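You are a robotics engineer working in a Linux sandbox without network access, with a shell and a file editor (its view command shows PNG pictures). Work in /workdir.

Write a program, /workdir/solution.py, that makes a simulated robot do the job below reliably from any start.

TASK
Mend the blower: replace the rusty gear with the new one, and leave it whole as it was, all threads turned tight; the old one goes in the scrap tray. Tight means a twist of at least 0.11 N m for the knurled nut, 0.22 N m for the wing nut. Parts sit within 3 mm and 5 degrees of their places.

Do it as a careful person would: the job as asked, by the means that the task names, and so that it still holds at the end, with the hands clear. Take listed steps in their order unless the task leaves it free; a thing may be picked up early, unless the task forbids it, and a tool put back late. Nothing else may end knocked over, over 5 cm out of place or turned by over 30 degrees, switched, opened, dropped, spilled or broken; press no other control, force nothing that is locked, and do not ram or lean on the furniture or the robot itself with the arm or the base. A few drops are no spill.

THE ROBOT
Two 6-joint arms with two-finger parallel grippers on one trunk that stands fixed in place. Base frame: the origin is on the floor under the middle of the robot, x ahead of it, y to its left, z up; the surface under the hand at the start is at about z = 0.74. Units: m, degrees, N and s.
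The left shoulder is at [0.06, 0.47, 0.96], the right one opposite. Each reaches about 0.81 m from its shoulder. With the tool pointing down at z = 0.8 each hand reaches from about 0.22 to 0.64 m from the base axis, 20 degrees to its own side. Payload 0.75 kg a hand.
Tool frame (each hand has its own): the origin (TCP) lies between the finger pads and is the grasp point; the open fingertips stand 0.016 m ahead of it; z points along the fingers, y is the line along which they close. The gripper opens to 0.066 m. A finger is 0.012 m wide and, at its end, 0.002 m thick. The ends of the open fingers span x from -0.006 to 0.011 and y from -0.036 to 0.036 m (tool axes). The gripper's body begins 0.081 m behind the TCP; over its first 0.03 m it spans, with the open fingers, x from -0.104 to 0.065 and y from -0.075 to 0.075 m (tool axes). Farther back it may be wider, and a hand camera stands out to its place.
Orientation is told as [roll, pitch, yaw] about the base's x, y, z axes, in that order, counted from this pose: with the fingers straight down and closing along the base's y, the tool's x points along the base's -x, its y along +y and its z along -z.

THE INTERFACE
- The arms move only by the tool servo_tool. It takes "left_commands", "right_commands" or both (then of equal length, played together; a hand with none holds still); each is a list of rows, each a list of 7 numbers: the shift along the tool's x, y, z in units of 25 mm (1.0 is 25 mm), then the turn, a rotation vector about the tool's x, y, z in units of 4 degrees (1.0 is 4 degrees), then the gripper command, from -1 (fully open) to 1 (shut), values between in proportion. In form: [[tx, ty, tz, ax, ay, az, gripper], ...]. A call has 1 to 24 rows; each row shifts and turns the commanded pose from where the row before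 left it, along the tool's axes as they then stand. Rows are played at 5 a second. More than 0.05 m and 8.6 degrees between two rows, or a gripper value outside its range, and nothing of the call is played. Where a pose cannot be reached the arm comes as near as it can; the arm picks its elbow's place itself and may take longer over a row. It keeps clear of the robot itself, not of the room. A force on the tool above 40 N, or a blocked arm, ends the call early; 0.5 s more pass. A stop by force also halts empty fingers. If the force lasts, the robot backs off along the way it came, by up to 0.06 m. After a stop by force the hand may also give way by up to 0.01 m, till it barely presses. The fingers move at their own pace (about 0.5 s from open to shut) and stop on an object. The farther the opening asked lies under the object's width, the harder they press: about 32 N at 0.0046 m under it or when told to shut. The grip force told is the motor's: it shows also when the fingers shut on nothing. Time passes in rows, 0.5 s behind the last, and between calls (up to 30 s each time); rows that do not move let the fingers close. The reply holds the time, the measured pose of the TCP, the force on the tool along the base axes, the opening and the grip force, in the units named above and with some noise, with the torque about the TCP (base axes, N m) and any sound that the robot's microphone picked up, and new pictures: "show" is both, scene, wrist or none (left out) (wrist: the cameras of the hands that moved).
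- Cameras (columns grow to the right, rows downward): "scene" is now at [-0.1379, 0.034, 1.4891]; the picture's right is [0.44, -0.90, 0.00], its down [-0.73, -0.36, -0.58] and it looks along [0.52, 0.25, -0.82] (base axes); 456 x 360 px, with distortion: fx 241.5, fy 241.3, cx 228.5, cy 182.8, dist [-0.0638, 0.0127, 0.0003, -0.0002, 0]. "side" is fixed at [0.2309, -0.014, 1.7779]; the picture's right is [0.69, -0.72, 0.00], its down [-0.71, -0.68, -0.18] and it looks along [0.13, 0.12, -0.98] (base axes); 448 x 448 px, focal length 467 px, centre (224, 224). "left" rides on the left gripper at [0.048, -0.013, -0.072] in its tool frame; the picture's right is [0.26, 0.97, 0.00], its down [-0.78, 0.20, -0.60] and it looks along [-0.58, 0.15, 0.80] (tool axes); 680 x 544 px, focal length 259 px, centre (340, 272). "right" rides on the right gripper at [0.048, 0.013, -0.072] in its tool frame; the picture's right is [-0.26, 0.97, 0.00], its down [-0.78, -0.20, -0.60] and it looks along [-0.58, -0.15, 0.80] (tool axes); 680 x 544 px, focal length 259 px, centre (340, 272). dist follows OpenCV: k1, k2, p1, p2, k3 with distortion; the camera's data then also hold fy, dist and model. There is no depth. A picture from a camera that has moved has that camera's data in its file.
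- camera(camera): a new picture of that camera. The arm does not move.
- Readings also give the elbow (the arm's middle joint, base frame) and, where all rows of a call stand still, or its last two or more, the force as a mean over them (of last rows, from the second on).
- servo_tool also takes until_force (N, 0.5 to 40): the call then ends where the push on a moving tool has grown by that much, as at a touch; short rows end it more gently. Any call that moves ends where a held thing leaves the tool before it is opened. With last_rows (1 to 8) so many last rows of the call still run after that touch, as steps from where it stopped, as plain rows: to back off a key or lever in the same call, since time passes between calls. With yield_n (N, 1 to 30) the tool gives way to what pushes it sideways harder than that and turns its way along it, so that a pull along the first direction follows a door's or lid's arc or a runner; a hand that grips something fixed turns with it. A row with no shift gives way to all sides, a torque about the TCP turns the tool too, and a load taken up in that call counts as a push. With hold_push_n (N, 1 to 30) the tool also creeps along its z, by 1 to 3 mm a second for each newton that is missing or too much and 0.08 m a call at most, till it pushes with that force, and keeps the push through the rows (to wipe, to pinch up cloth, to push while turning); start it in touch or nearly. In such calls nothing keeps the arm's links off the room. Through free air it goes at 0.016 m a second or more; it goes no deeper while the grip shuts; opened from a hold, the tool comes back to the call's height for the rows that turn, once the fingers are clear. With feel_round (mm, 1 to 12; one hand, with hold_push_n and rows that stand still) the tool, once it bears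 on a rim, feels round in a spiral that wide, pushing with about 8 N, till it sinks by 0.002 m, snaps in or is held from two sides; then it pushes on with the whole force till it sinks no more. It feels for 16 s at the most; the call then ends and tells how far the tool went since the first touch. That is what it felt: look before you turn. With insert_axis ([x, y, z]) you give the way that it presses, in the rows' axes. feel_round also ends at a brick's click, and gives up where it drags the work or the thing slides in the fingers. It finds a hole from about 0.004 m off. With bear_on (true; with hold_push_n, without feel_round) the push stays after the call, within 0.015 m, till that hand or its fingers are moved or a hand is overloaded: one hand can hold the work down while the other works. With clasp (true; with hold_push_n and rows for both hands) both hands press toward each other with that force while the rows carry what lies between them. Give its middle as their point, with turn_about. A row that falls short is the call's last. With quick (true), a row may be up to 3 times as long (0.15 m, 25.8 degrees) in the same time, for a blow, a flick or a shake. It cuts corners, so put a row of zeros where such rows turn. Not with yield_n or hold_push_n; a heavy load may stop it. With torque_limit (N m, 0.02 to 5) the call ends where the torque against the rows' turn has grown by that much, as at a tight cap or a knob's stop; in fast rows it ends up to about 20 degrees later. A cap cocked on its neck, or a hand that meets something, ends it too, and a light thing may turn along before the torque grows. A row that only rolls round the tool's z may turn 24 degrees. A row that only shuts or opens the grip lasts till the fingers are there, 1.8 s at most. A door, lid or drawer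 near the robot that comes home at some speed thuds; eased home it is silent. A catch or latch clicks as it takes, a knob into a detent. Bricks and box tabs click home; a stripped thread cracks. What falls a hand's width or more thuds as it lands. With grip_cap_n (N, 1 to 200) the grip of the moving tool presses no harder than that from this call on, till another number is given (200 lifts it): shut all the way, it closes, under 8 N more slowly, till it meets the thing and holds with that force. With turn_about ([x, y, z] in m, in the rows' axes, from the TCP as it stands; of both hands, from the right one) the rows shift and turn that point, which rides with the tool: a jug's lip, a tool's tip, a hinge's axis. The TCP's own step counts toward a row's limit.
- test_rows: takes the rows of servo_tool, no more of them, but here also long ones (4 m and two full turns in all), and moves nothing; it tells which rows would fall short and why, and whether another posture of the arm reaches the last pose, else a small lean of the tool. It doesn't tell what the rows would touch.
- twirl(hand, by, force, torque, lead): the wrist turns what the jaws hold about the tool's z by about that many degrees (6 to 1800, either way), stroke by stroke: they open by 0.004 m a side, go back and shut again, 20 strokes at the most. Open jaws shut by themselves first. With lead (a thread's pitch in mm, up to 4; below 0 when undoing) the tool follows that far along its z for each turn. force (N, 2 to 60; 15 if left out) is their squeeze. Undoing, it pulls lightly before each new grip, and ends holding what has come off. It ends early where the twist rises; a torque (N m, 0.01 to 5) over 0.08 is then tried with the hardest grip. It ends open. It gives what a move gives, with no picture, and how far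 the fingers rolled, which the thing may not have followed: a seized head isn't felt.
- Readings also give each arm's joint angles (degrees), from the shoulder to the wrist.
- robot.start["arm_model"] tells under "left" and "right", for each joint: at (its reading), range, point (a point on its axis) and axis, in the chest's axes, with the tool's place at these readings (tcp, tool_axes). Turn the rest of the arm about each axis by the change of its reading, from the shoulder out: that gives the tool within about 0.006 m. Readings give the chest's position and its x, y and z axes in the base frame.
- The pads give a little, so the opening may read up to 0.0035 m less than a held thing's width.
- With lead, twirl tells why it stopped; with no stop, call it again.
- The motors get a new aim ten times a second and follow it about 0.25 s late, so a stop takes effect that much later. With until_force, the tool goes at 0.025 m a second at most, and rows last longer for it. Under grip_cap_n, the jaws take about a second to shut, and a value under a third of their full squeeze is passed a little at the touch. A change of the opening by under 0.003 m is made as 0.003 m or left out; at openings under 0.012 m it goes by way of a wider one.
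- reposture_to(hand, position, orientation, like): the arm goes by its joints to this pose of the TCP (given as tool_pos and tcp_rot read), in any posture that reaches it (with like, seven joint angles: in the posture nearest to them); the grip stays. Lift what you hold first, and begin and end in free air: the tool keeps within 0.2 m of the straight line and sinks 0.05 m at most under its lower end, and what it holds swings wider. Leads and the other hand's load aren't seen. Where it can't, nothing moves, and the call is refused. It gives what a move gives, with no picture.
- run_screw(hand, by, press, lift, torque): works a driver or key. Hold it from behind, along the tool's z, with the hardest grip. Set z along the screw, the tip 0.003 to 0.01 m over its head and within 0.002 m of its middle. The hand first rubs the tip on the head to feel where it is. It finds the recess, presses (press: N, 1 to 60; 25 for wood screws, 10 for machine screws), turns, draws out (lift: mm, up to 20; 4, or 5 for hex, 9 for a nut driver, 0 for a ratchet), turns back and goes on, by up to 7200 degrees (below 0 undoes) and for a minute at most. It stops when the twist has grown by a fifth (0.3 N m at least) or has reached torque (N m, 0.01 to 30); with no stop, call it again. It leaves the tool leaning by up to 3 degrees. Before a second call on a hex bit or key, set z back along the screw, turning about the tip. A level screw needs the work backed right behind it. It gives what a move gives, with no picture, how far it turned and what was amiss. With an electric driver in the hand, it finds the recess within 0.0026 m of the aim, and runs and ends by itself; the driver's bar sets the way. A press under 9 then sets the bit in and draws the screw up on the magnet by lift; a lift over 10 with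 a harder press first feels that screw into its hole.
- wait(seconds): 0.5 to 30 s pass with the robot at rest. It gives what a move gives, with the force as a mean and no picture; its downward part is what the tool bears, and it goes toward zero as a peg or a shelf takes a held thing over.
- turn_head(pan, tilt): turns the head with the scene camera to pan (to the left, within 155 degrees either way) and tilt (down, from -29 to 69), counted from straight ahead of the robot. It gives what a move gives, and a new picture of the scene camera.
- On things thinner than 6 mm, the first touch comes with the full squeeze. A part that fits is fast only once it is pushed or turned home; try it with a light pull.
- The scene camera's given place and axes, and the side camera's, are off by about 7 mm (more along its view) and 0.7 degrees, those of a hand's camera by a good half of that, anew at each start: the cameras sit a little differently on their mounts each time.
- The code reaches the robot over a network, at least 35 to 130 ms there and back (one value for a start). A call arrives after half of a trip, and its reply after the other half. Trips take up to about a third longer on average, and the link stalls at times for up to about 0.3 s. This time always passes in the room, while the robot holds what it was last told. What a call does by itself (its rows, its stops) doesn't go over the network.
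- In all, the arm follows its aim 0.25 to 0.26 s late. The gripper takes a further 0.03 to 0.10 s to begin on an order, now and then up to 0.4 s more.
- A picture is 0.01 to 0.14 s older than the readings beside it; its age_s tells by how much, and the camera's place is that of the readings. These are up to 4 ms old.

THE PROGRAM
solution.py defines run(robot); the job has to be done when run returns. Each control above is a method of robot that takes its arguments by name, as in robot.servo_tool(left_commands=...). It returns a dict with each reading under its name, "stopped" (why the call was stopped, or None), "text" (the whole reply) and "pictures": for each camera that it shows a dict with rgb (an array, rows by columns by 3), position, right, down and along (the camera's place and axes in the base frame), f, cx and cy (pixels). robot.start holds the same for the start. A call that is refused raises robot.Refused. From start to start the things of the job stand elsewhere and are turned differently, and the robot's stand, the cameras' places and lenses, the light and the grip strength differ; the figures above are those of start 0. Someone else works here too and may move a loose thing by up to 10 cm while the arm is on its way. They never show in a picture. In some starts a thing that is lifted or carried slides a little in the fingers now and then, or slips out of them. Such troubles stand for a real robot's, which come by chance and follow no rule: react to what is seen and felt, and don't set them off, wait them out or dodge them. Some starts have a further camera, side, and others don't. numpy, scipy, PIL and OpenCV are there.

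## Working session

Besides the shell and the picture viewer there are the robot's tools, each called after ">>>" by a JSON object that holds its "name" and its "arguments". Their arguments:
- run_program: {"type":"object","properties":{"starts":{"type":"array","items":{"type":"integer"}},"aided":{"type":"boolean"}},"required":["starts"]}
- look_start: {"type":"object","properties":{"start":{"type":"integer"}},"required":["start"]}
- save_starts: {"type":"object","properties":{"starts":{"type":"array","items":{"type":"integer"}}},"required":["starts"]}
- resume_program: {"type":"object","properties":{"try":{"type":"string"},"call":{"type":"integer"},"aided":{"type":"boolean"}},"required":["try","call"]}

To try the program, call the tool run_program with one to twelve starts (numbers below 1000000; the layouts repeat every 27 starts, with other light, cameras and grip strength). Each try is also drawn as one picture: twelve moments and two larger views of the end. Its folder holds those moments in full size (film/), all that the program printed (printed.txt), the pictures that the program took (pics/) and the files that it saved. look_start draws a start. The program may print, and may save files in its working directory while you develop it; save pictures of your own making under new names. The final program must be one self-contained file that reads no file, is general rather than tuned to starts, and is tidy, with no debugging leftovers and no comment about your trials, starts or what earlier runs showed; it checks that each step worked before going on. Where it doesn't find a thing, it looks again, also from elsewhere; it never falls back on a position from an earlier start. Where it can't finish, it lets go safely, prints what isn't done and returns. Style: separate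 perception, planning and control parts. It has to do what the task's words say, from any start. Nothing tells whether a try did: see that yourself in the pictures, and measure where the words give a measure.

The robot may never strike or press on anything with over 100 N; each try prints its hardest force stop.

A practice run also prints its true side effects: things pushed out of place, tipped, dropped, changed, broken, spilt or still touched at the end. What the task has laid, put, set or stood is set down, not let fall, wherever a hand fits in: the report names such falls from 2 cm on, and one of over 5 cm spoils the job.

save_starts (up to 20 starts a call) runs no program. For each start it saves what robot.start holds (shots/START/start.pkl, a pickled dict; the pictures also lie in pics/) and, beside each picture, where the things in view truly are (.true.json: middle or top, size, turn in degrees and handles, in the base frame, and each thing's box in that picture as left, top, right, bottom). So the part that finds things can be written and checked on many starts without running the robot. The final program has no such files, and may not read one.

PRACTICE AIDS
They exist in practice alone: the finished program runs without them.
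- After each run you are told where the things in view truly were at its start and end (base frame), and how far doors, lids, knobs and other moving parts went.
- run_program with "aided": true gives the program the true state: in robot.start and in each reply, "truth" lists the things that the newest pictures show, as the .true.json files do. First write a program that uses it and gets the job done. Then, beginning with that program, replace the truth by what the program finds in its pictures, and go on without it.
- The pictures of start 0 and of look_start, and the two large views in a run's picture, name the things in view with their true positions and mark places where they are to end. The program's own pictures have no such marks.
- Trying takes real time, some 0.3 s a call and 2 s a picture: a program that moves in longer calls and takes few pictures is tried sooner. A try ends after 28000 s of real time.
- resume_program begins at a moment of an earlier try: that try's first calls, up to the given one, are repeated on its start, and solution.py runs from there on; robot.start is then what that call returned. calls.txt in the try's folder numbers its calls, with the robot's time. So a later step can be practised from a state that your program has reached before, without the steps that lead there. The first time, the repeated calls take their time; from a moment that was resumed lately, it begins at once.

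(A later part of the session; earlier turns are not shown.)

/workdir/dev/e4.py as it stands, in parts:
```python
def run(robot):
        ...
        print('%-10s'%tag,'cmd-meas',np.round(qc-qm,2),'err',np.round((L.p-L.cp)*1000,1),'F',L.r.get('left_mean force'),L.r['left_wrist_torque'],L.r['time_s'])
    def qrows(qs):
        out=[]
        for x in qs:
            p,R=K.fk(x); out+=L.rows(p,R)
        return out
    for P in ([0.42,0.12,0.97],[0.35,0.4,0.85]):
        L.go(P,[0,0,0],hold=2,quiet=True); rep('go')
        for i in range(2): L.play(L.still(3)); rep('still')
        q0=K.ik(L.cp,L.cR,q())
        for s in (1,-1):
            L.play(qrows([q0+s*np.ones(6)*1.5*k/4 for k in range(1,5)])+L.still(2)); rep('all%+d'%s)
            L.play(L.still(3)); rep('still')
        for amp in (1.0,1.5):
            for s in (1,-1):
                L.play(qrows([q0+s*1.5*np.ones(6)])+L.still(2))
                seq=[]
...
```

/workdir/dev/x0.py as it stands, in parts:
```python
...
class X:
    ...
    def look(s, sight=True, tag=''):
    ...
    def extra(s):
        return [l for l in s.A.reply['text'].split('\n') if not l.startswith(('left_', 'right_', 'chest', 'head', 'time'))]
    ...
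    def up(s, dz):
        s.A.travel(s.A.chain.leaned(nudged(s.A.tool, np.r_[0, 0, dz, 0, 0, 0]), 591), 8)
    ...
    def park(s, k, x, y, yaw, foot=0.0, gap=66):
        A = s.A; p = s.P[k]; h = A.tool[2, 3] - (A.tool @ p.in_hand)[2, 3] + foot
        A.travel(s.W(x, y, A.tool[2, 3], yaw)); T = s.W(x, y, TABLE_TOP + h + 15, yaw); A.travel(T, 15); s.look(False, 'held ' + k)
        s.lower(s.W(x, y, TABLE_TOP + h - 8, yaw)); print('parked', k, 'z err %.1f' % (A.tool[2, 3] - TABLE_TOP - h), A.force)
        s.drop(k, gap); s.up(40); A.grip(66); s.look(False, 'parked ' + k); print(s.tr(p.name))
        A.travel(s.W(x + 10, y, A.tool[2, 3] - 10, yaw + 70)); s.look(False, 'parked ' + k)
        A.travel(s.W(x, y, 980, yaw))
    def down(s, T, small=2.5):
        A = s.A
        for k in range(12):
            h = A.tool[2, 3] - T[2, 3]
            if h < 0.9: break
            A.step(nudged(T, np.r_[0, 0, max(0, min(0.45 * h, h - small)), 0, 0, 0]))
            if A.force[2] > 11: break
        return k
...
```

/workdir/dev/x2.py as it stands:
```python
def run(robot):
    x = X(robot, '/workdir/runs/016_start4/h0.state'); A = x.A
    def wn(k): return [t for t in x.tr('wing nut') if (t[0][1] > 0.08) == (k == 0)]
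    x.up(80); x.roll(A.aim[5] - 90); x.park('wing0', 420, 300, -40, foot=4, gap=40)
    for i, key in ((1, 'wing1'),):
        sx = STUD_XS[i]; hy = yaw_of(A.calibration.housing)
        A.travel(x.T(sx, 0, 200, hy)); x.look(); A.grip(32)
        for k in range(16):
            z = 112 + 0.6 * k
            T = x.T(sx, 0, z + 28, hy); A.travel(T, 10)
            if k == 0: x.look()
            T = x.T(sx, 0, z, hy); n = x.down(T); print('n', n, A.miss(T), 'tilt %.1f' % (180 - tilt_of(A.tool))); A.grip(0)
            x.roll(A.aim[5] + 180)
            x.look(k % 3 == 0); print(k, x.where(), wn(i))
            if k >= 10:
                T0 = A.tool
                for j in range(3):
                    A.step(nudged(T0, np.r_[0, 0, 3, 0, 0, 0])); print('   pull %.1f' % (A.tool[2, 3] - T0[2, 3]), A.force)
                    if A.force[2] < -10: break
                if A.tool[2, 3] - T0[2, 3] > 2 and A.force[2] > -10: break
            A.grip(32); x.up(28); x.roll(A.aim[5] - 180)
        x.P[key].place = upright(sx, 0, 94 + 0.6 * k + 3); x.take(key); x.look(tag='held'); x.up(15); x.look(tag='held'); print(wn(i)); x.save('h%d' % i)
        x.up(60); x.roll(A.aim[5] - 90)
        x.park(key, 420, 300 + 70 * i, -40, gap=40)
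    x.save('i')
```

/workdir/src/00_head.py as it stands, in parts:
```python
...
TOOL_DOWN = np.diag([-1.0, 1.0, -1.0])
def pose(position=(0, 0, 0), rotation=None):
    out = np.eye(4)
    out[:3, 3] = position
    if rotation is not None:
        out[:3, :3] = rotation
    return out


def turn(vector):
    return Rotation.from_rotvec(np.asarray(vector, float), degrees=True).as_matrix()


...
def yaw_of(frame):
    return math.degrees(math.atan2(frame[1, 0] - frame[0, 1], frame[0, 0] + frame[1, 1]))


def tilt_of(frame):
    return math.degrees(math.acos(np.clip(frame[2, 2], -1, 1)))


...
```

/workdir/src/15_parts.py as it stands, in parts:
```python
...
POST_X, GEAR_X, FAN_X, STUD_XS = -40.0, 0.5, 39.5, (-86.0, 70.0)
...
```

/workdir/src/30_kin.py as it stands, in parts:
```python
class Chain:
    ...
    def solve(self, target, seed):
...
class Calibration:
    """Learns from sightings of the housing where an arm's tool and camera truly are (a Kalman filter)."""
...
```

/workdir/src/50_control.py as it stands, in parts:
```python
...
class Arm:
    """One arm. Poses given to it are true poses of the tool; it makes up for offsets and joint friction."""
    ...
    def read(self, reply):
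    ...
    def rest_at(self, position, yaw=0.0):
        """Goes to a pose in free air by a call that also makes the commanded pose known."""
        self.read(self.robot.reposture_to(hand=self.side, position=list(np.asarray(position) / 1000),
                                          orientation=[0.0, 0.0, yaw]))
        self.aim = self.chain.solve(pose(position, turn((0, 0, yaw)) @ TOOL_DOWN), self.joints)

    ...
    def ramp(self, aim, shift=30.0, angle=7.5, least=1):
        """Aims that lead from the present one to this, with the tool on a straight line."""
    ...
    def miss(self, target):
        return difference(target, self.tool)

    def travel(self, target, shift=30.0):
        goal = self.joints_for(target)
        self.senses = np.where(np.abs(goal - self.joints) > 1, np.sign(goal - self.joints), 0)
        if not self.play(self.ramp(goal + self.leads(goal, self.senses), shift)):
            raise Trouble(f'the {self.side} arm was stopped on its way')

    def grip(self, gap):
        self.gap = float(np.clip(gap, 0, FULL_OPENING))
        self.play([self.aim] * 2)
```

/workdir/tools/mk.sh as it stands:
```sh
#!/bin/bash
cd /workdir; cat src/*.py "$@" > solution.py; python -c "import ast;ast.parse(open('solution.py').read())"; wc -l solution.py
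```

>>> {"name": "resume_program", "arguments": {"try": "runs/016_start4", "call": 513, "aided": true}}

```text
start 4: the program crashed; ended at 657 s after 68 calls; force stops 2, the hardest at 44 N; side effects: fb nut is still touched; picture: runs/021_start4/film.png
truly, at the start (base frame, m): blower housing middle [0.404, 0.052, 0.81], turned -86.0 degrees; new gear middle [0.505, 0.27, 0.757], turned -135.0 degrees; crank wheel middle [0.399, 0.112, 0.836], turned -86.0 degrees; gear bridge middle [0.402, 0.08, 0.83], turned -86.0 degrees; crank middle [0.361, 0.11, 0.886], turned -176.0 degrees; knurled nut middle [0.399, 0.112, 0.879], turned -86.0 degrees; wing nut middle [0.396, 0.158, 0.846], turned -86.0 degrees; wing nut middle [0.407, 0.003, 0.846], turned -86.0 degrees; rusty gear middle [0.402, 0.072, 0.808], turned -86.0 degrees; tray top [0.409, -0.175, 0.744], turned -80.0 degrees; scrap tray middle [0.409, -0.175, 0.754], turned -80.0 degrees
truly, at the end (base frame, m): blower housing middle [0.39, 0.055, 0.81], turned -92.0 degrees; new gear middle [0.505, 0.27, 0.757], turned -135.0 degrees; crank wheel middle [0.392, 0.115, 0.836], turned -91.0 degrees; gear bridge middle [0.391, 0.083, 0.83], turned -92.0 degrees; crank middle [0.289, 0.404, 0.769], turned -117.0 degrees; knurled nut middle [0.33, 0.258, 0.748], turned 141.0 degrees; wing nut middle [0.415, 0.315, 0.752], turned 150.0 degrees; wing nut middle [0.389, 0.005, 0.848], turned 95.0 degrees; rusty gear middle [0.391, 0.074, 0.808], turned -92.0 degrees; tray top [0.409, -0.175, 0.744], turned -80.0 degrees; scrap tray middle [0.409, -0.175, 0.754], turned -80.0 degrees; blower leaflet middle [0.673, 0.203, 0.873], turned -95.0 degrees
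parked wing0 z err -7.1 [ 0.5 -2.3  4.1]
[([0.415, 0.315, 0.752], 150.0, 0, [0.74, 0.764]), ([0.407, 0.003, 0.846], -86.0, 0, [0.834, 0.858])]
  view 3  sup 0.84 len 392 [-2.56 -4.41 -0.24  0.28 -0.17 -0.09]
  view 4  sup 0.91 len 632 [ 1.49  3.46  0.64 -0.45 -0.03  0.41]
n 4 [-1.62 -2.21  2.27 -1.83 -0.91 -0.05] tilt 0.5
  view 5  sup 0.86 len 692 [-1.22 -0.24 -1.5   0.2  -0.2   0.05]
0 tool [ 72.56   0.18 110.47] yaw 92.4 roll 144.5 op 17.8 sq 32.5 F [  5.4 -10.3   6.3] Tq [0.13 0.15 0.  ] [([0.407, 0.003, 0.847], 92.0, 0, [0.835, 0.859])]
n 1 [  3.16 -12.62   2.25  -4.87  -2.95  -0.23] tilt 4.1
1 tool [ 75.72 -19.16 110.45] yaw 88.9 roll 142.5 op 8.8 sq 32.7 F [  4.4 -16.5   5.5] Tq [-0.12  0.13 -0.51] [([0.401, 0.009, 0.847], -143.0, 0, [0.835, 0.859])]
n 1 [  3.67 -13.39   3.51  -5.55  -3.67  -0.64] tilt 5.0
2 tool [ 72.35 -14.74 110.48] yaw 90.5 roll 143.7 op 4.6 sq 32.8 F [  1.8 -11.9   2.4] Tq [-0.47 -0.17 -0.33] [([0.395, 0.014, 0.848], 77.0, 0, [0.836, 0.86])]
n 0 [ 0.33 -9.52 -8.75 -3.69 -2.43 -0.8 ] tilt 2.7
  view 8  sup 0.05 len 45 [ 0.85  0.18  0.72 -0.12  0.1   0.08]
3 tool [ 60.04  -5.32 123.7 ] yaw 92.9 roll 145.0 op 0.0 sq 25.9 F [-6.5  7.9 18.7] Tq [-0.34  0.   -0.12] [([0.395, 0.014, 0.848], 155.0, 0, [0.836, 0.86])]
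n 0 [ 7.52 -2.55 -8.32 -2.78 -2.72 -0.94] tilt 2.2
4 tool [ 60.22 -15.29 123.46] yaw -2.9 roll 49.5 op 26.9 sq 32.6 F [ 10.3 -14.9   7.8] Tq [0.11 0.3  0.01] [([0.389, 0.005, 0.848], 96.0, 0, [0.836, 0.86])]
Traceback (most recent call last):
  File "solution.py", line 992, in run
    A.grip(32); x.up(28); x.roll(A.aim[5] - 180)
                ~~~~^^^^
  File "solution.py", line 946, in up
    s.A.travel(s.A.chain.leaned(nudged(s.A.tool, np.r_[0, 0, dz, 0, 0, 0]), 591), 8)
    ~~~~~~~~~~^^^^^^^^^^^^^^^^^^^^^^^^^^^^^^^^^^^^^^^^^^^^^^^^^^^^^^^^^^^^^^^^^^^^^^
  File "solution.py", line 860, in travel
    raise Trouble(f'the {self.side} arm was stopped on its way')
<run_path>.Trouble: the left arm was stopped on its way
```

```bash
cd /workdir && tail -1 runs/021_start4/calls.txt; cut -c1-200 runs/021_start4/printed.txt | head -44
```

```text
581 657.0 s servo_tool
parked wing0 z err -7.1 [ 0.5 -2.3  4.1]
[([0.415, 0.315, 0.752], 150.0, 0, [0.74, 0.764]), ([0.407, 0.003, 0.846], -86.0, 0, [0.834, 0.858])]
  view 3  sup 0.84 len 392 [-2.56 -4.41 -0.24  0.28 -0.17 -0.09]
  view 4  sup 0.91 len 632 [ 1.49  3.46  0.64 -0.45 -0.03  0.41]
n 4 [-1.62 -2.21  2.27 -1.83 -0.91 -0.05] tilt 0.5
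  view 5  sup 0.86 len 692 [-1.22 -0.24 -1.5   0.2  -0.2   0.05]
0 tool [ 72.56   0.18 110.47] yaw 92.4 roll 144.5 op 17.8 sq 32.5 F [  5.4 -10.3   6.3] Tq [0.13 0.15 0.  ] [([0.407, 0.003, 0.847], 92.0, 0, [0.835, 0.859])]
n 1 [  3.16 -12.62   2.25  -4.87  -2.95  -0.23] tilt 4.1
1 tool [ 75.72 -19.16 110.45] yaw 88.9 roll 142.5 op 8.8 sq 32.7 F [  4.4 -16.5   5.5] Tq [-0.12  0.13 -0.51] [([0.401, 0.009, 0.847], -143.0, 0, [0.835, 0.859])]
n 1 [  3.67 -13.39   3.51  -5.55  -3.67  -0.64] tilt 5.0
2 tool [ 72.35 -14.74 110.48] yaw 90.5 roll 143.7 op 4.6 sq 32.8 F [  1.8 -11.9   2.4] Tq [-0.47 -0.17 -0.33] [([0.395, 0.014, 0.848], 77.0, 0, [0.836, 0.86])]
n 0 [ 0.33 -9.52 -8.75 -3.69 -2.43 -0.8 ] tilt 2.7
  view 8  sup 0.05 len 45 [ 0.85  0.18  0.72 -0.12  0.1   0.08]
3 tool [ 60.04  -5.32 123.7 ] yaw 92.9 roll 145.0 op 0.0 sq 25.9 F [-6.5  7.9 18.7] Tq [-0.34  0.   -0.12] [([0.395, 0.014, 0.848], 155.0, 0, [0.836, 0.86])]
n 0 [ 7.52 -2.55 -8.32 -2.78 -2.72 -0.94] tilt 2.2
4 tool [ 60.22 -15.29 123.46] yaw -2.9 roll 49.5 op 26.9 sq 32.6 F [ 10.3 -14.9   7.8] Tq [0.11 0.3  0.01] [([0.389, 0.005, 0.848], 96.0, 0, [0.836, 0.86])]
Traceback (most recent call last):
  File "solution.py", line 992, in run
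    A.grip(32); x.up(28); x.roll(A.aim[5] - 180)
                ~~~~^^^^
  File "solution.py", line 946, in up
    s.A.travel(s.A.chain.leaned(nudged(s.A.tool, np.r_[0, 0, dz, 0, 0, 0]), 591), 8)
    ~~~~~~~~~~^^^^^^^^^^^^^^^^^^^^^^^^^^^^^^^^^^^^^^^^^^^^^^^^^^^^^^^^^^^^^^^^^^^^^^
  File "solution.py", line 860, in travel
    raise Trouble(f'the {self.side} arm was stopped on its way')
<run_path>.Trouble: the left arm was stopped on its way
```

```bash
cd /workdir && python - <<'EOF'
s=open('dev/x2.py').read()
s=s.replace("    for i, key in","""    op = A.play
    def play(aims, **kw):
        ok = op(aims, **kw); print(len(aims), ok, 'aim', aims[-1], 'q', A.joints, 's', A.senses.astype(int), 'F', A.force, x.extra()); return ok
    A.play = play
    for i, key in""").replace("range(16)","range(2)")
s=s[:s.index("        x.P[key].place")]
open('dev/x2b.py','w').write(s)
EOF
tools/mk.sh dev/x0.py dev/x2b.py
```

```text
996 solution.py
```

>>> {"name": "resume_program", "arguments": {"try": "runs/016_start4", "call": 513, "aided": true}}

```text
start 4: the program ran to its end; ended at 623 s after 44 calls; force stops 0; side effects: none; picture: runs/022_start4/film.png
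truly, at the start (base frame, m): blower housing middle [0.404, 0.052, 0.81], turned -86.0 degrees; new gear middle [0.505, 0.27, 0.757], turned -135.0 degrees; crank wheel middle [0.399, 0.112, 0.836], turned -86.0 degrees; gear bridge middle [0.402, 0.08, 0.83], turned -86.0 degrees; crank middle [0.361, 0.11, 0.886], turned -176.0 degrees; knurled nut middle [0.399, 0.112, 0.879], turned -86.0 degrees; wing nut middle [0.396, 0.158, 0.846], turned -86.0 degrees; wing nut middle [0.407, 0.003, 0.846], turned -86.0 degrees; rusty gear middle [0.402, 0.072, 0.808], turned -86.0 degrees; tray top [0.409, -0.175, 0.744], turned -80.0 degrees; scrap tray middle [0.409, -0.175, 0.754], turned -80.0 degrees
truly, at the end (base frame, m): blower housing middle [0.404, 0.053, 0.81], turned -86.0 degrees; new gear middle [0.505, 0.27, 0.757], turned -135.0 degrees; crank wheel middle [0.399, 0.113, 0.836], turned -85.0 degrees; gear bridge middle [0.402, 0.08, 0.83], turned -85.0 degrees; crank middle [0.289, 0.404, 0.769], turned -117.0 degrees; knurled nut middle [0.33, 0.258, 0.748], turned 141.0 degrees; wing nut middle [0.413, 0.315, 0.752], turned 150.0 degrees; wing nut middle [0.407, 0.003, 0.847], turned 104.0 degrees; rusty gear middle [0.402, 0.072, 0.808], turned -86.0 degrees; tray top [0.409, -0.175, 0.744], turned -80.0 degrees; scrap tray middle [0.409, -0.175, 0.754], turned -80.0 degrees; blower leaflet middle [0.673, 0.203, 0.873], turned -95.0 degrees
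q [ 0.01  0.15 -0.09] [([0.407, 0.003, 0.847], 93.0, 0, [0.835, 0.859])]
2 True aim [ 55.15  57.48  36.82  -4.94  87.53 144.79] q [ 54.68  61.15  29.57  -5.23  91.11 145.68] s [ 1  1  1  0 -1 -1] F [ 2.1 -3.   2.5] ["left joints allow a turn about the tool's z of: [320.0, -30.0]"]
8 True aim [ 54.68  52.46  35.83  -5.23  87.33 145.67] q [ 54.52  59.73  26.98  -5.53  92.22 146.3 ] s [ 0 -1  1  0 -1  0] F [ 0.3 -1.  -5.8] ["left joints allow a turn about the tool's z of: [320.0, -20.0]"]
8 True aim [ 54.68  52.46  35.83  -5.23  87.33 -34.33] q [ 54.44  59.13  26.92  -5.67  92.06 -32.68] s [ 0 -1  1  0 -1  0] F [ 0.4 -0.7 -4.9] ["left joints allow a turn about the tool's z of: [140.0, -200.0]"]
1 True aim [ 54.53  51.99  36.8   -5.05  86.98 -33.63] q [ 54.42  59.    27.29  -5.6   92.06 -32.99] s [ 0 -1  1  0 -1  0] F [ 13.8 -19.2   0.2] ["left joints allow a turn about the tool's z of: [140.0, -200.0]"]
6 True aim [ 54.83  60.1   36.8   -5.05  93.08 -34.52] q [ 54.25  61.89  28.71  -5.4   96.33 -33.62] s [ 1  1  1  0 -1 -1] F [-3.9  7.6 12.3] ["left joints allow a turn about the tool's z of: [140.0, -200.0]"]
n 0 [  5.07 -14.57   1.82  -5.75  -3.54  -0.29] tilt 5.5
2 True aim [ 54.83  60.1   36.8   -5.05  93.08 -34.52] q [ 53.85  62.06  28.42  -5.68  96.38 -33.47] s [ 1  1  1  0 -1 -1] F [-0.3  4.4 11.9] ["left joints allow a turn about the tool's z of: [140.0, -200.0]"]
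8 False aim [ 54.83  60.1   36.8   -5.05  93.08 145.48] q [ 55.61  63.79  26.65  -4.33  98.42 145.68] s [ 1  1  1  0 -1 -1] F [-8.6 11.5 -1.4] ["left joints allow a turn about the tool's z of: [320.0, -30.0]", 'stopped in row 8 (left hand): the held thing left the tool; the commanded pose is now the measured one']
1 tool [ 60.89 -21.22 102.74] yaw 91.6 roll 145.7 op 0.0 sq 26.0 F [-8.6 11.5 -1.4] Tq [-0.17 -0.14 -0.01] [([0.407, 0.003, 0.847], 104.0, 0, [0.835, 0.859])]
2 True aim [ 55.61  63.79  26.65  -4.33  98.42 145.68] q [ 56.69  63.4   26.97  -3.45  99.55 145.9 ] s [ 1  1  1  0 -1 -1] F [-22.9  24.8   1.5] ["left joints allow a turn about the tool's z of: [320.0, -30.0]"]
8 True aim [ 56.67  53.25  35.8   -3.43  94.06 145.72] q [ 56.46  54.81  36.08  -3.49  93.7  145.61] s [ 0 -1  1  0 -1  0] F [  8.5 -10.9  -3. ] ["left joints allow a turn about the tool's z of: [320.0, -30.0]"]
8 True aim [ 56.67  53.25  35.8   -3.43  94.06 -34.28] q [ 56.56  54.27  36.56  -3.56  93.47 -33.6 ] s [ 0 -1  1  0 -1  0] F [-1.9  2.8 -5.4] ["left joints allow a turn about the tool's z of: [140.0, -210.0]"]
```

```bash
cd /workdir && cut -c1-260 runs/022_start4/printed.txt | head -20
```

```text
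parked wing0 z err -8.2 [-1.2  0.   4.2]
[([0.413, 0.315, 0.752], 150.0, 0, [0.74, 0.764]), ([0.407, 0.003, 0.846], -86.0, 0, [0.834, 0.858])]
11 True aim [ 54.55  47.63  37.63  -4.98  87.27 -34.84] q [ 54.21  50.54  31.86  -5.54  90.18 -33.47] s [ 1  1 -1  0  1 -1] F [-12.1  17.4  -4.2] ["left joints allow a turn about the tool's z of: [140.0, -200.0]"]
  view 3  sup 0.81 len 383 [-2.76 -6.42 -0.61  0.41 -0.16 -0.08]
2 True aim [ 54.55  47.63  37.63  -4.98  87.27 -34.84] q [ 54.27  51.34  30.71  -5.55  91.1  -33.72] s [ 1  1 -1  0  1 -1] F [-12.4  17.5  -4.5] ["left joints allow a turn about the tool's z of: [140.0, -200.0]"]
7 True aim [ 54.49  54.78  36.82  -4.94  87.65 -34.52] q [ 54.2   58.3   29.75  -5.16  91.6  -33.51] s [ 0  1  1  0 -1  0] F [-13.5  18.3  -2. ] ["left joints allow a turn about the tool's z of: [140.0, -200.0]"]
  view 4  sup 0.90 len 634 [ 1.82  5.52  0.99 -0.74  0.06  0.39]
3 True aim [ 54.86  56.35  36.82  -4.94  87.73 -35.21] q [ 54.34  59.39  30.39  -5.24  91.2  -34.2 ] s [ 1  1  1  0 -1 -1] F [-4.9  8.9  1.1] ["left joints allow a turn about the tool's z of: [140.0, -210.0]"]
2 True aim [ 55.12  57.15  36.82  -4.94  87.58 -35.21] q [ 54.58  60.55  29.79  -5.24  91.36 -34.14] s [ 1  1  1  0 -1 -1] F [ 2.1 -1.6  3.1] ["left joints allow a turn about the tool's z of: [140.0, -210.0]"]
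1 True aim [ 55.15  57.48  36.82  -4.94  87.53 -35.21] q [ 54.65  60.41  31.19  -5.25  90.46 -34.18] s [ 1  1  1  0 -1 -1] F [-9.5 12.4  0.4] ["left joints allow a turn about the tool's z of: [140.0, -210.0]"]
n 3 [ 0.7  -0.29 -0.38 -1.61 -0.81  0.36] tilt 0.7
2 True aim [ 55.15  57.48  36.82  -4.94  87.53 -35.21] q [ 54.58  60.74  30.49  -5.3   90.91 -34.19] s [ 1  1  1  0 -1 -1] F [-11.2  17.    0.8] ["left joints allow a turn about the tool's z of: [140.0, -210.0]"]
8 True aim [ 55.15  57.48  36.82  -4.94  87.53 144.79] q [ 54.67  61.23  29.36  -5.23  91.22 145.46] s [ 1  1  1  0 -1 -1] F [-0.3  2.   3.1] ["left joints allow a turn about the tool's z of: [320.0, -30.0]"]
  view 5  sup 0.90 len 738 [-1.48 -0.57 -3.21  0.3  -0.29  0.08]
0 tool [ 71.69   0.27 113.21] yaw 92.4 roll 145.5 op 17.1 sq 33.0 F [-0.3  2.   3.1] Tq [ 0.01  0.15 -0.09] [([0.407, 0.003, 0.847], 93.0, 0, [0.835, 0.859])]
2 True aim [ 55.15  57.48  36.82  -4.94  87.53 144.79] q [ 54.68  61.15  29.57  -5.23  91.11 145.68] s [ 1  1  1  0 -1 -1] F [ 2.1 -3.   2.5] ["left joints allow a turn about the tool's z of: [320.0, -30.0]"]
8 True aim [ 54.68  52.46  35.83  -5.23  87.33 145.67] q [ 54.52  59.73  26.98  -5.53  92.22 146.3 ] s [ 0 -1  1  0 -1  0] F [ 0.3 -1.  -5.8] ["left joints allow a turn about the tool's z of: [320.0, -20.0]"]
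8 True aim [ 54.68  52.46  35.83  -5.23  87.33 -34.33] q [ 54.44  59.13  26.92  -5.67  92.06 -32.68] s [ 0 -1  1  0 -1  0] F [ 0.4 -0.7 -4.9] ["left joints allow a turn about the tool's z of: [140.0, -200.0]"]
1 True aim [ 54.53  51.99  36.8   -5.05  86.98 -33.63] q [ 54.42  59.    27.29  -5.6   92.06 -32.99] s [ 0 -1  1  0 -1  0] F [ 13.8 -19.2   0.2] ["left joints allow a turn about the tool's z of: [140.0, -200.0]"]
6 True aim [ 54.83  60.1   36.8   -5.05  93.08 -34.52] q [ 54.25  61.89  28.71  -5.4   96.33 -33.62] s [ 1  1  1  0 -1 -1] F [-3.9  7.6 12.3] ["left joints allow a turn about the tool's z of: [140.0, -200.0]"]
```

```bash
cd /workdir && sed -i "s/x.up(80); x.roll(A.aim\[5\] - 90); x.park('wing0', 420, 300, -40, foot=4, gap=40)/x.up(80); x.roll(A.aim[5] - 90); A.rest_at((400, 250, 980), -40); x.park('wing0', 420, 300, -40, foot=0, gap=40)/" dev/x2.py && tools/mk.sh dev/x0.py dev/x2.py
```

```text
996 solution.py
```

>>> {"name": "resume_program", "arguments": {"try": "runs/016_start4", "call": 513, "aided": true}}

```text
start 4: the program ran to its end; ended at 772 s after 165 calls; force stops 1, the hardest at 40 N; side effects: none; picture: runs/023_start4/film.png
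truly, at the start (base frame, m): blower housing middle [0.404, 0.052, 0.81], turned -86.0 degrees; new gear middle [0.505, 0.27, 0.757], turned -135.0 degrees; crank wheel middle [0.399, 0.112, 0.836], turned -86.0 degrees; gear bridge middle [0.402, 0.08, 0.83], turned -86.0 degrees; crank middle [0.361, 0.11, 0.886], turned -176.0 degrees; knurled nut middle [0.399, 0.112, 0.879], turned -86.0 degrees; wing nut middle [0.396, 0.158, 0.846], turned -86.0 degrees; wing nut middle [0.407, 0.003, 0.846], turned -86.0 degrees; rusty gear middle [0.402, 0.072, 0.808], turned -86.0 degrees; tray top [0.409, -0.175, 0.744], turned -80.0 degrees; scrap tray middle [0.409, -0.175, 0.754], turned -80.0 degrees
truly, at the end (base frame, m): blower housing middle [0.398, 0.058, 0.81], turned -88.0 degrees; new gear middle [0.505, 0.27, 0.757], turned -135.0 degrees; crank wheel middle [0.397, 0.118, 0.836], turned -88.0 degrees; gear bridge middle [0.397, 0.086, 0.83], turned -88.0 degrees; crank middle [0.289, 0.404, 0.769], turned -117.0 degrees; knurled nut middle [0.33, 0.258, 0.748], turned 141.0 degrees; wing nut middle [0.413, 0.314, 0.752], turned 150.0 degrees; wing nut middle [0.4, 0.008, 0.852], turned -114.0 degrees; rusty gear middle [0.398, 0.077, 0.808], turned -88.0 degrees; tray top [0.409, -0.175, 0.744], turned -80.0 degrees; blower leaflet middle [0.673, 0.203, 0.873], turned -95.0 degrees; scrap tray middle [0.409, -0.175, 0.754], turned -80.0 degrees
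3.89] yaw 92.8 roll 145.1 op 17.5 sq 32.8 F [-0.2 -1.5  3.1] Tq [-0.29 -0.23 -0.12] [([0.407, 0.003, 0.848], -95.0, 0, [0.836, 0.86])]
n 3 [ 1.45 -1.37  1.94 -0.89 -0.64 -0.15] tilt 1.2
4 tool [ 71.48  -0.36 112.85] yaw 92.3 roll 144.7 op 17.5 sq 33.1 F [-6.8  9.1  0. ] Tq [-0.2  -0.28 -0.08] [([0.407, 0.003, 0.849], 84.0, 0, [0.837, 0.861])]
n 2 [ 2.98 -2.97  4.35 -1.66 -1.11 -0.01] tilt 0.4
5 tool [ 71.78  -0.56 110.85] yaw 93.0 roll 145.4 op 17.5 sq 32.9 F [  7.9 -10.9   1.6] Tq [-0.06  0.   -0.09] [([0.407, 0.003, 0.85], -96.0, 0, [0.838, 0.862])]
n 2 [ 2.08 -2.18  2.8  -1.36 -0.89  0.1 ] tilt 0.8
  view 11  sup 0.86 len 688 [-0.45 -0.01  0.18  0.02 -0.15  0.13]
6 tool [ 72.82  -0.98 113.34] yaw 92.3 roll 144.8 op 17.5 sq 32.9 F [ 4.2 -3.5  0.2] Tq [ 0.06 -0.14 -0.06] [([0.407, 0.003, 0.85], 66.0, 0, [0.838, 0.862])]
n 1 [ 3.28 -5.45  3.63 -2.32 -1.56 -0.07] tilt 0.4
7 tool [ 77.96 -10.92 113.07] yaw 90.8 roll 144.1 op 3.5 sq 32.1 F [ 1.5 -8.7  0.1] Tq [-0.38 -0.06 -0.24] [([0.399, 0.009, 0.851], -93.0, 0, [0.839, 0.863])]
n 2 [ 2.3  -2.18  2.9  -1.53 -1.04  0.1 ] tilt 0.6
8 tool [ 61.11  -6.24 112.3 ] yaw 91.8 roll 144.0 op 17.8 sq 32.9 F [-10.4  12.1  11.5] Tq [ 0.5   0.37 -0.03] [([0.4, 0.008, 0.851], -60.0, 0, [0.839, 0.863])]
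n 1 [ 5.13 -5.47  7.18 -2.98 -2.11  0.28] tilt 1.2
  view 14  sup 0.10 len 84 [ 0.17  0.55  0.46 -0.12  0.04  0.  ]
9 tool [ 65.52  -6.79 110.37] yaw 92.1 roll 144.6 op 17.5 sq 33.0 F [-9.7 13.   0.5] Tq [-0.09  0.06 -0.01] [([0.4, 0.008, 0.852], 107.0, 0, [0.84, 0.864])]
n 1 [ 6.45 -7.07  7.57 -3.3  -2.53  0.1 ] tilt 1.7
10 tool [ 66.82  -6.85 110.58] yaw 92.4 roll 144.9 op 17.5 sq 33.3 F [  5.5 -11.4   7.8] Tq [ 0.09  0.34 -0.02] [([0.4, 0.008, 0.852], -115.0, 0, [0.84, 0.864])]
   pull 0.0 [-7.  10.8 -6.1]
   pull -0.1 [ 1.7 -0.9 -3.9]
   pull -0.1 [ -7.3   9.9 -11. ]
n 3 [ -2.18   1.49 -19.49   1.42   1.08  -0.03] tilt 4.3
11 tool [ 67.91   3.89 119.75] yaw 92.9 roll 145.0 op 0.0 sq 25.7 F [ 9.5 -8.1 10.6] Tq [ 0.13  0.24 -0.02] [([0.4, 0.008, 0.852], -114.0, 0, [0.84, 0.864])]
   pull 9.9 [ 2.4 -2.6 -4.9]
   pull 9.7 [-5.6  6.7 -1.7]
   pull 10.2 [-3.4  5.   0.5]
  view 17 held sup 0.62 len 493 [ 2.3   5.25  3.39 -1.05  0.36  0.17]
  view 18 held sup 0.63 len 521 [ 0.7   0.21  0.08 -0.03  0.07  0.04]
[([0.4, 0.008, 0.852], -114.0, 0, [0.84, 0.864])]
SAVED h1 t 743.4
parked wing1 z err -6.4 [ 0.2 -0.7  5.1]
[([0.413, 0.314, 0.752], 150.0, 0, [0.74, 0.764]), ([0.4, 0.008, 0.852], -114.0, 0, [0.84, 0.864])]
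SAVED i t 772.1
```

```bash
cd /workdir && tail -1 runs/023_start4/calls.txt; cut -c1-200 runs/023_start4/printed.txt | head -30
```

```text
678 772.1 s servo_tool
parked wing0 z err -5.0 [-6.1  2.2 12.5]
[([0.413, 0.314, 0.752], 150.0, 0, [0.74, 0.764]), ([0.407, 0.003, 0.846], -86.0, 0, [0.834, 0.858])]
  view 3  sup 0.89 len 533 [-1.72 -1.03  0.09  0.04 -0.13 -0.05]
  view 4  sup 0.91 len 631 [ 0.36 -0.7   0.51  0.08 -0.15  0.26]
n 4 [-0.72 -0.12 -0.13  0.56  0.29 -0.23] tilt 2.9
  view 5  sup 0.91 len 727 [-0.47  0.26  0.56  0.01 -0.03  0.05]
0 tool [ 68.9   -0.21 110.8 ] yaw 92.9 roll 145.2 op 17.8 sq 33.2 F [-6.6  9.9  5.8] Tq [-0.13 -0.19 -0.08] [([0.407, 0.003, 0.847], 93.0, 0, [0.835, 0.859])]
n 4 [ 0.06 -0.3   0.05 -0.02 -0.02 -0.06] tilt 2.3
1 tool [ 69.27  -0.18 112.44] yaw 92.9 roll 145.3 op 17.5 sq 33.6 F [-10.8  15.6   2.1] Tq [-0.16 -0.2  -0.08] [([0.407, 0.003, 0.847], -88.0, 0, [0.835, 0.859])]
n 2 [ 2.43 -2.5  -0.02 -0.91 -0.65 -0.06] tilt 1.2
2 tool [ 71.23  -0.6  114.27] yaw 92.6 roll 145.0 op 17.1 sq 33.1 F [ 1.8 -3.   0.9] Tq [ 0.11  0.13 -0.02] [([0.407, 0.003, 0.848], 89.0, 0, [0.836, 0.86])]
n 2 [ 1.41 -1.5   0.11 -0.6  -0.52  0.13] tilt 1.5
  view 8  sup 0.89 len 714 [ 0.01  0.16  0.13  0.04 -0.02  0.07]
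3 tool [ 70.99  -0.5  113.89] yaw 92.8 roll 145.1 op 17.5 sq 32.8 F [-0.2 -1.5  3.1] Tq [-0.29 -0.23 -0.12] [([0.407, 0.003, 0.848], -95.0, 0, [0.836, 0.86])]
n 3 [ 1.45 -1.37  1.94 -0.89 -0.64 -0.15] tilt 1.2
4 tool [ 71.48  -0.36 112.85] yaw 92.3 roll 144.7 op 17.5 sq 33.1 F [-6.8  9.1  0. ] Tq [-0.2  -0.28 -0.08] [([0.407, 0.003, 0.849], 84.0, 0, [0.837, 0.861])]
n 2 [ 2.98 -2.97  4.35 -1.66 -1.11 -0.01] tilt 0.4
5 tool [ 71.78  -0.56 110.85] yaw 93.0 roll 145.4 op 17.5 sq 32.9 F [  7.9 -10.9   1.6] Tq [-0.06  0.   -0.09] [([0.407, 0.003, 0.85], -96.0, 0, [0.838, 0.862])]
n 2 [ 2.08 -2.18  2.8  -1.36 -0.89  0.1 ] tilt 0.8
  view 11  sup 0.86 len 688 [-0.45 -0.01  0.18  0.02 -0.15  0.13]
6 tool [ 72.82  -0.98 113.34] yaw 92.3 roll 144.8 op 17.5 sq 32.9 F [ 4.2 -3.5  0.2] Tq [ 0.06 -0.14 -0.06] [([0.407, 0.003, 0.85], 66.0, 0, [0.838, 0.862])]
n 1 [ 3.28 -5.45  3.63 -2.32 -1.56 -0.07] tilt 0.4
7 tool [ 77.96 -10.92 113.07] yaw 90.8 roll 144.1 op 3.5 sq 32.1 F [ 1.5 -8.7  0.1] Tq [-0.38 -0.06 -0.24] [([0.399, 0.009, 0.851], -93.0, 0, [0.839, 0.863])]
n 2 [ 2.3  -2.18  2.9  -1.53 -1.04  0.1 ] tilt 0.6
8 tool [ 61.11  -6.24 112.3 ] yaw 91.8 roll 144.0 op 17.8 sq 32.9 F [-10.4  12.1  11.5] Tq [ 0.5   0.37 -0.03] [([0.4, 0.008, 0.851], -60.0, 0, [0.839, 0.863])]
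n 1 [ 5.13 -5.47  7.18 -2.98 -2.11  0.28] tilt 1.2
  view 14  sup 0.10 len 84 [ 0.17  0.55  0.46 -0.12  0.04  0.  ]
9 tool [ 65.52  -6.79 110.37] yaw 92.1 roll 144.6 op 17.5 sq 33.0 F [-9.7 13.   0.5] Tq [-0.09  0.06 -0.01] [([0.4, 0.008, 0.852], 107.0, 0, [0.84, 0.864])]
n 1 [ 6.45 -7.07  7.57 -3.3  -2.53  0.1 ] tilt 1.7
10 tool [ 66.82  -6.85 110.58] yaw 92.4 roll 144.9 op 17.5 sq 33.3 F [  5.5 -11.4   7.8] Tq [ 0.09  0.34 -0.02] [([0.4, 0.008, 0.852], -115.0, 0, [0.84, 0.864])]
```

```bash
cd /workdir && cat > dev/x3.py <<'EOF'

np.set_printoptions(precision=2, suppress=True, linewidth=200)
def run(robot):
    A = Arm(robot, 'left'); A.calibration = Calibration(A.chain, np.eye(4), np.eye(4))
    e = np.eye(6); sh = e[1] - e[4]
    def roll(by, rate):
        n = math.ceil(abs(by) / rate); A.play([A.aim + e[5] * by * k / n for k in range(1, n + 1)])
    for rad, mode in ((585, 'none'), (585, 'roll24'), (585, 'roll8'), (585, 'grip'), (450, 'roll24'), (450, 'grip')):
        A.rest_at((400, 450, 950), -90); A.gap = 66
        az = np.radians(10); T = pose((60 + rad * np.cos(az), 470 + rad * np.sin(az), 850), turn((0, 0, -90)) @ TOOL_DOWN)
        g = A.chain.solve(T, A.joints); A.play(A.ramp(g - 6 * sh)); out = []
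        for k in range(8):
            A.play(A.ramp(g, 10)); out.append(A.aim - A.joints)
            if mode == 'grip': A.grip(0)
            if 'roll' in mode: roll(180, 24 if mode == 'roll24' else 8)
            if mode == 'grip': A.grip(32)
            A.play(A.ramp(A.aim - 6 * sh, 10))
            if 'roll' in mode: roll(-180, 24 if mode == 'roll24' else 8)
        out = np.array(out); print(rad, mode); print(' el', out[:, 2], 'pi', out[:, 4]); print(' ro', out[:, 5], 'fo', out[:, 3])
EOF
tools/mk.sh dev/x3.py
```

```text
883 solution.py
```

>>> {"name": "run_program", "arguments": {"starts": [2], "aided": true}}

```text
start 2: the program ran to its end; ended at 406 s after 188 calls; force stops 0; side effects: none; picture: runs/024_start2/film.png
truly, at the start (base frame, m): blower housing middle [0.433, 0.096, 0.81], turned -91.0 degrees; new gear middle [0.287, 0.276, 0.757], turned -43.0 degrees; crank wheel middle [0.433, 0.156, 0.836], turned -91.0 degrees; gear bridge middle [0.433, 0.124, 0.83], turned -91.0 degrees; crank middle [0.395, 0.156, 0.886], turned 179.0 degrees; knurled nut middle [0.433, 0.156, 0.879], turned -91.0 degrees; wing nut middle [0.434, 0.202, 0.846], turned -91.0 degrees; wing nut middle [0.432, 0.046, 0.846], turned -91.0 degrees; rusty gear middle [0.433, 0.115, 0.808], turned -91.0 degrees; tray top [0.359, -0.24, 0.744], turned -87.0 degrees; scrap tray middle [0.359, -0.24, 0.754], turned -87.0 degrees
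truly, at the end (base frame, m): blower housing middle [0.433, 0.096, 0.81], turned -91.0 degrees; new gear middle [0.287, 0.276, 0.757], turned -43.0 degrees; crank wheel middle [0.433, 0.156, 0.836], turned -91.0 degrees; gear bridge middle [0.433, 0.124, 0.83], turned -91.0 degrees; crank middle [0.395, 0.156, 0.886], turned 179.0 degrees; knurled nut middle [0.433, 0.156, 0.879], turned -91.0 degrees; wing nut middle [0.434, 0.202, 0.846], turned -91.0 degrees; wing nut middle [0.432, 0.046, 0.846], turned -91.0 degrees; rusty gear middle [0.433, 0.115, 0.808], turned -91.0 degrees; tray top [0.359, -0.24, 0.744], turned -87.0 degrees; scrap tray middle [0.359, -0.24, 0.754], turned -87.0 degrees
585 none
 el [ 0.07 -0.81 -0.49 -0.22  0.54  0.04 -0.36  0.96] pi [-0.66 -0.14 -0.36 -0.5  -0.71 -0.7  -0.39 -1.18]
 ro [-0.03  0.09  0.09  0.08  0.08  0.17  0.17  0.04] fo [0.06 0.05 0.05 0.07 0.08 0.07 0.11 0.16]
585 roll24
 el [ 0.41 -0.19  0.69 -0.08  0.23  0.58 -0.95 -1.38] pi [-1.04 -0.62 -0.83 -0.14 -0.87 -0.93  0.    0.15]
 ro [-0.09 -0.02  0.01 -0.22 -0.33 -0.38 -0.3  -0.25] fo [ 0.06  0.03 -0.1   0.04  0.05  0.15  0.1  -0.09]
585 roll8
 el [ 0.28 -0.82 -0.05 -0.12  0.2  -0.65 -0.27  0.2 ] pi [-0.64  0.01 -0.7  -0.63 -0.7   0.15 -0.49 -0.64]
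 ro [-0.04  0.06 -0.   -0.3  -0.29 -0.4  -0.06 -0.11] fo [-0.07 -0.02 -0.02  0.15  0.06  0.03  0.04  0.06]
585 grip
 el [ 0.18  0.48 -1.09  0.05 -0.22 -0.28  0.34 -0.28] pi [-0.88 -0.96  0.2  -0.3  -0.35 -0.43 -0.87 -0.28]
 ro [-0.12 -0.07  0.04  0.02  0.01  0.06 -0.03  0.  ] fo [-0.04  0.06  0.08  0.12 -0.01 -0.05  0.06 -0.02]
450 roll24
 el [-0.72 -0.55 -0.48 -0.4  -0.4  -0.46 -0.32 -0.63] pi [-0.49 -0.14 -0.2  -0.32 -0.35 -0.   -0.32  0.33]
 ro [-0.18 -0.04 -0.02 -0.   -0.21 -0.04 -0.01 -0.19] fo [ 0.03 -0.01 -0.05  0.01 -0.05 -0.09  0.05  0.02]
450 grip
 el [-0.8  -0.54 -0.47 -0.37 -0.27 -0.35 -0.34 -0.42] pi [-0.17 -0.31 -0.23 -0.51 -0.5  -0.24 -0.21  0.03]
 ro [-0.31 -0.05 -0.    0.15  0.13  0.21  0.19  0.34] fo [ 0.06 -0.01  0.05 -0.04  0.14 -0.02  0.03 -0.03]
```

```bash
cd /workdir && cat > dev/x2b.py <<'EOF'

def run(robot):
    x = X(robot, '/workdir/runs/016_start4/h0.state'); A = x.A
    x.up(80); x.roll(A.aim[5] - 90); A.rest_at((400, 250, 980), -40); x.park('wing0', 420, 300, -40, foot=0, gap=40)
    op = A.play
    def play(aims, **kw):
        ok = op(aims, **kw); print(len(aims), ok, 'q', A.joints, 'lead', A.aim - A.joints, A.force, x.extra()[1:]); return ok
    A.play = play
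    sx = STUD_XS[1]; hy = yaw_of(A.calibration.housing)
    A.travel(x.T(sx, 0, 200, hy)); x.look(); A.grip(32)
    for k in range(5):
        z = 112 + 0.6 * k
        T = x.T(sx, 0, z + 28, hy); A.travel(T, 10)
        if k == 0: x.look()
        T = x.T(sx, 0, z, hy); n = x.down(T); print('n', n, A.miss(T), 'tilt %.1f' % (180 - tilt_of(A.tool))); A.grip(0)
        x.roll(A.aim[5] + 180)
        A.grip(32); x.up(28); x.roll(A.aim[5] - 180)
EOF
tools/mk.sh dev/x0.py dev/x2b.py
```

```text
987 solution.py
```

>>> {"name": "resume_program", "arguments": {"try": "runs/016_start4", "call": 513, "aided": true}}

```text
start 4: the program ran to its end; ended at 658 s after 70 calls; force stops 0; side effects: none; picture: runs/025_start4/film.png
truly, at the start (base frame, m): blower housing middle [0.404, 0.052, 0.81], turned -86.0 degrees; new gear middle [0.505, 0.27, 0.757], turned -135.0 degrees; crank wheel middle [0.399, 0.112, 0.836], turned -86.0 degrees; gear bridge middle [0.402, 0.08, 0.83], turned -86.0 degrees; crank middle [0.361, 0.11, 0.886], turned -176.0 degrees; knurled nut middle [0.399, 0.112, 0.879], turned -86.0 degrees; wing nut middle [0.396, 0.158, 0.846], turned -86.0 degrees; wing nut middle [0.407, 0.003, 0.846], turned -86.0 degrees; rusty gear middle [0.402, 0.072, 0.808], turned -86.0 degrees; tray top [0.409, -0.175, 0.744], turned -80.0 degrees; scrap tray middle [0.409, -0.175, 0.754], turned -80.0 degrees
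truly, at the end (base frame, m): blower housing middle [0.403, 0.053, 0.81], turned -86.0 degrees; new gear middle [0.505, 0.27, 0.757], turned -135.0 degrees; crank wheel middle [0.399, 0.113, 0.836], turned -85.0 degrees; gear bridge middle [0.401, 0.081, 0.83], turned -86.0 degrees; crank middle [0.289, 0.404, 0.769], turned -117.0 degrees; knurled nut middle [0.33, 0.258, 0.748], turned 141.0 degrees; wing nut middle [0.413, 0.314, 0.752], turned 150.0 degrees; wing nut middle [0.407, 0.003, 0.849], turned -3.0 degrees; rusty gear middle [0.402, 0.072, 0.808], turned -86.0 degrees; tray top [0.409, -0.175, 0.744], turned -80.0 degrees; scrap tray middle [0.409, -0.175, 0.754], turned -80.0 degrees; blower leaflet middle [0.673, 0.203, 0.873], turned -95.0 degrees
-1.58  1.42  0.04  0.16  0.63] [ 1.4 -2.6  0.4] []
2 True q [ 54.68  57.41  37.23  -5.12  85.91 145.5 ] lead [-0.23 -1.35  0.87  0.11 -0.37  0.12] [-2.2  4.3  1.6] []
7 True q [ 54.67  55.84  36.15  -5.13  88.09 145.68] lead [ 0.01 -4.03  0.92  0.01 -0.71 -0.21] [  8.6 -13.1  -2.6] []
8 True q [ 54.67  55.36  36.35  -5.26  87.71 -33.89] lead [ 0.   -3.54  0.72  0.14 -0.33 -0.63] [ 5.2 -6.2 -3.7] []
1 True q [ 54.73  54.46  37.93  -5.31  85.98 -34.29] lead [-0.22 -3.3   0.35  0.3  -0.13 -0.08] [ 14.7 -21.6  -0.3] []
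3 True q [ 54.63  55.81  37.76  -5.1   85.54 -34.34] lead [-0.23 -0.76  0.52  0.09 -0.14 -0.03] [ 2.  -2.5  3.3] []
1 True q [ 54.53  56.52  37.67  -5.03  85.7  -34.35] lead [-0.2  -0.88  0.6   0.01 -0.48 -0.03] [-1.8  2.   2.9] []
1 True q [ 54.56  57.11  37.58  -5.09  85.65 -34.3 ] lead [-0.23 -1.22  0.7   0.08 -0.76 -0.08] [-9.9 14.   0.9] []
n 3 [ 0.96 -1.16  1.47 -0.6  -0.34 -0.01] tilt 1.5
2 True q [ 54.51  57.2   37.42  -5.09  85.71 -34.35] lead [-0.19 -1.31  0.86  0.08 -0.82 -0.03] [-3.   1.4  7.4] []
8 True q [ 54.63  57.54  36.69  -5.09  85.69 144.95] lead [-0.3  -1.65  1.59  0.08 -0.8   0.68] [-11.   14.2   0.1] []
2 True q [ 54.54  57.6   36.55  -5.03  86.09 145.34] lead [-0.22 -1.71  1.73  0.02 -1.19  0.29] [-11.8  17.1  -1. ] []
7 True q [ 54.56  56.09  35.17  -5.09  87.83 145.27] lead [-0.02 -4.36  1.76  0.05 -1.    0.04] [  9.9 -13.7  -1.7] []
8 True q [ 54.57  55.46  35.2   -5.    87.81 -34.22] lead [-0.03 -3.72  1.73 -0.03 -0.98 -0.46] [ 12.  -17.2   0.6] []
1 True q [ 54.54  55.18  36.67  -5.11  86.75 -34.55] lead [-0.02 -4.02  1.5   0.1  -0.79  0.18] [ 15.6 -21.5  -0.3] []
4 True q [ 54.52  56.56  37.38  -5.03  86.67 -34.42] lead [ 0.02 -0.88  0.8   0.02 -0.3   0.05] [ 2.  -2.3  4.7] []
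1 True q [ 54.52  57.62  36.75  -5.07  86.82 -34.51] lead [ 0.03 -1.67  1.42  0.06 -1.24  0.13] [-10.7  16.4  -0.4] []
n 2 [ 1.78 -2.84  2.94 -1.28 -0.84  0.16] tilt 0.7
2 True q [ 54.45  57.46  37.01  -5.18  86.51 -34.46] lead [ 0.1  -1.52  1.16  0.17 -0.94  0.09] [-1.   2.3  4.3] []
8 True q [ 54.7   58.07  35.76  -5.    86.11 144.48] lead [-0.15 -2.13  2.41 -0.01 -0.53  1.14] [-7.4  9.9 -0.4] []
2 True q [ 54.7   58.31  35.28  -5.04  87.38 145.4 ] lead [-0.15 -2.37  2.9   0.03 -1.8   0.22] [-11.4  16.4  -0.3] []
6 True q [ 54.71  55.99  36.18  -4.99  87.86 145.45] lead [-0.02 -4.19  1.16 -0.05 -0.75 -0.07] [ 0.2  0.4 -5.3] []
8 True q [ 55.01  55.89  35.58  -5.15  88.13 -33.99] lead [-0.32 -4.09  1.76  0.11 -1.03 -0.64] [-1.8  1.5 -4.3] []
```

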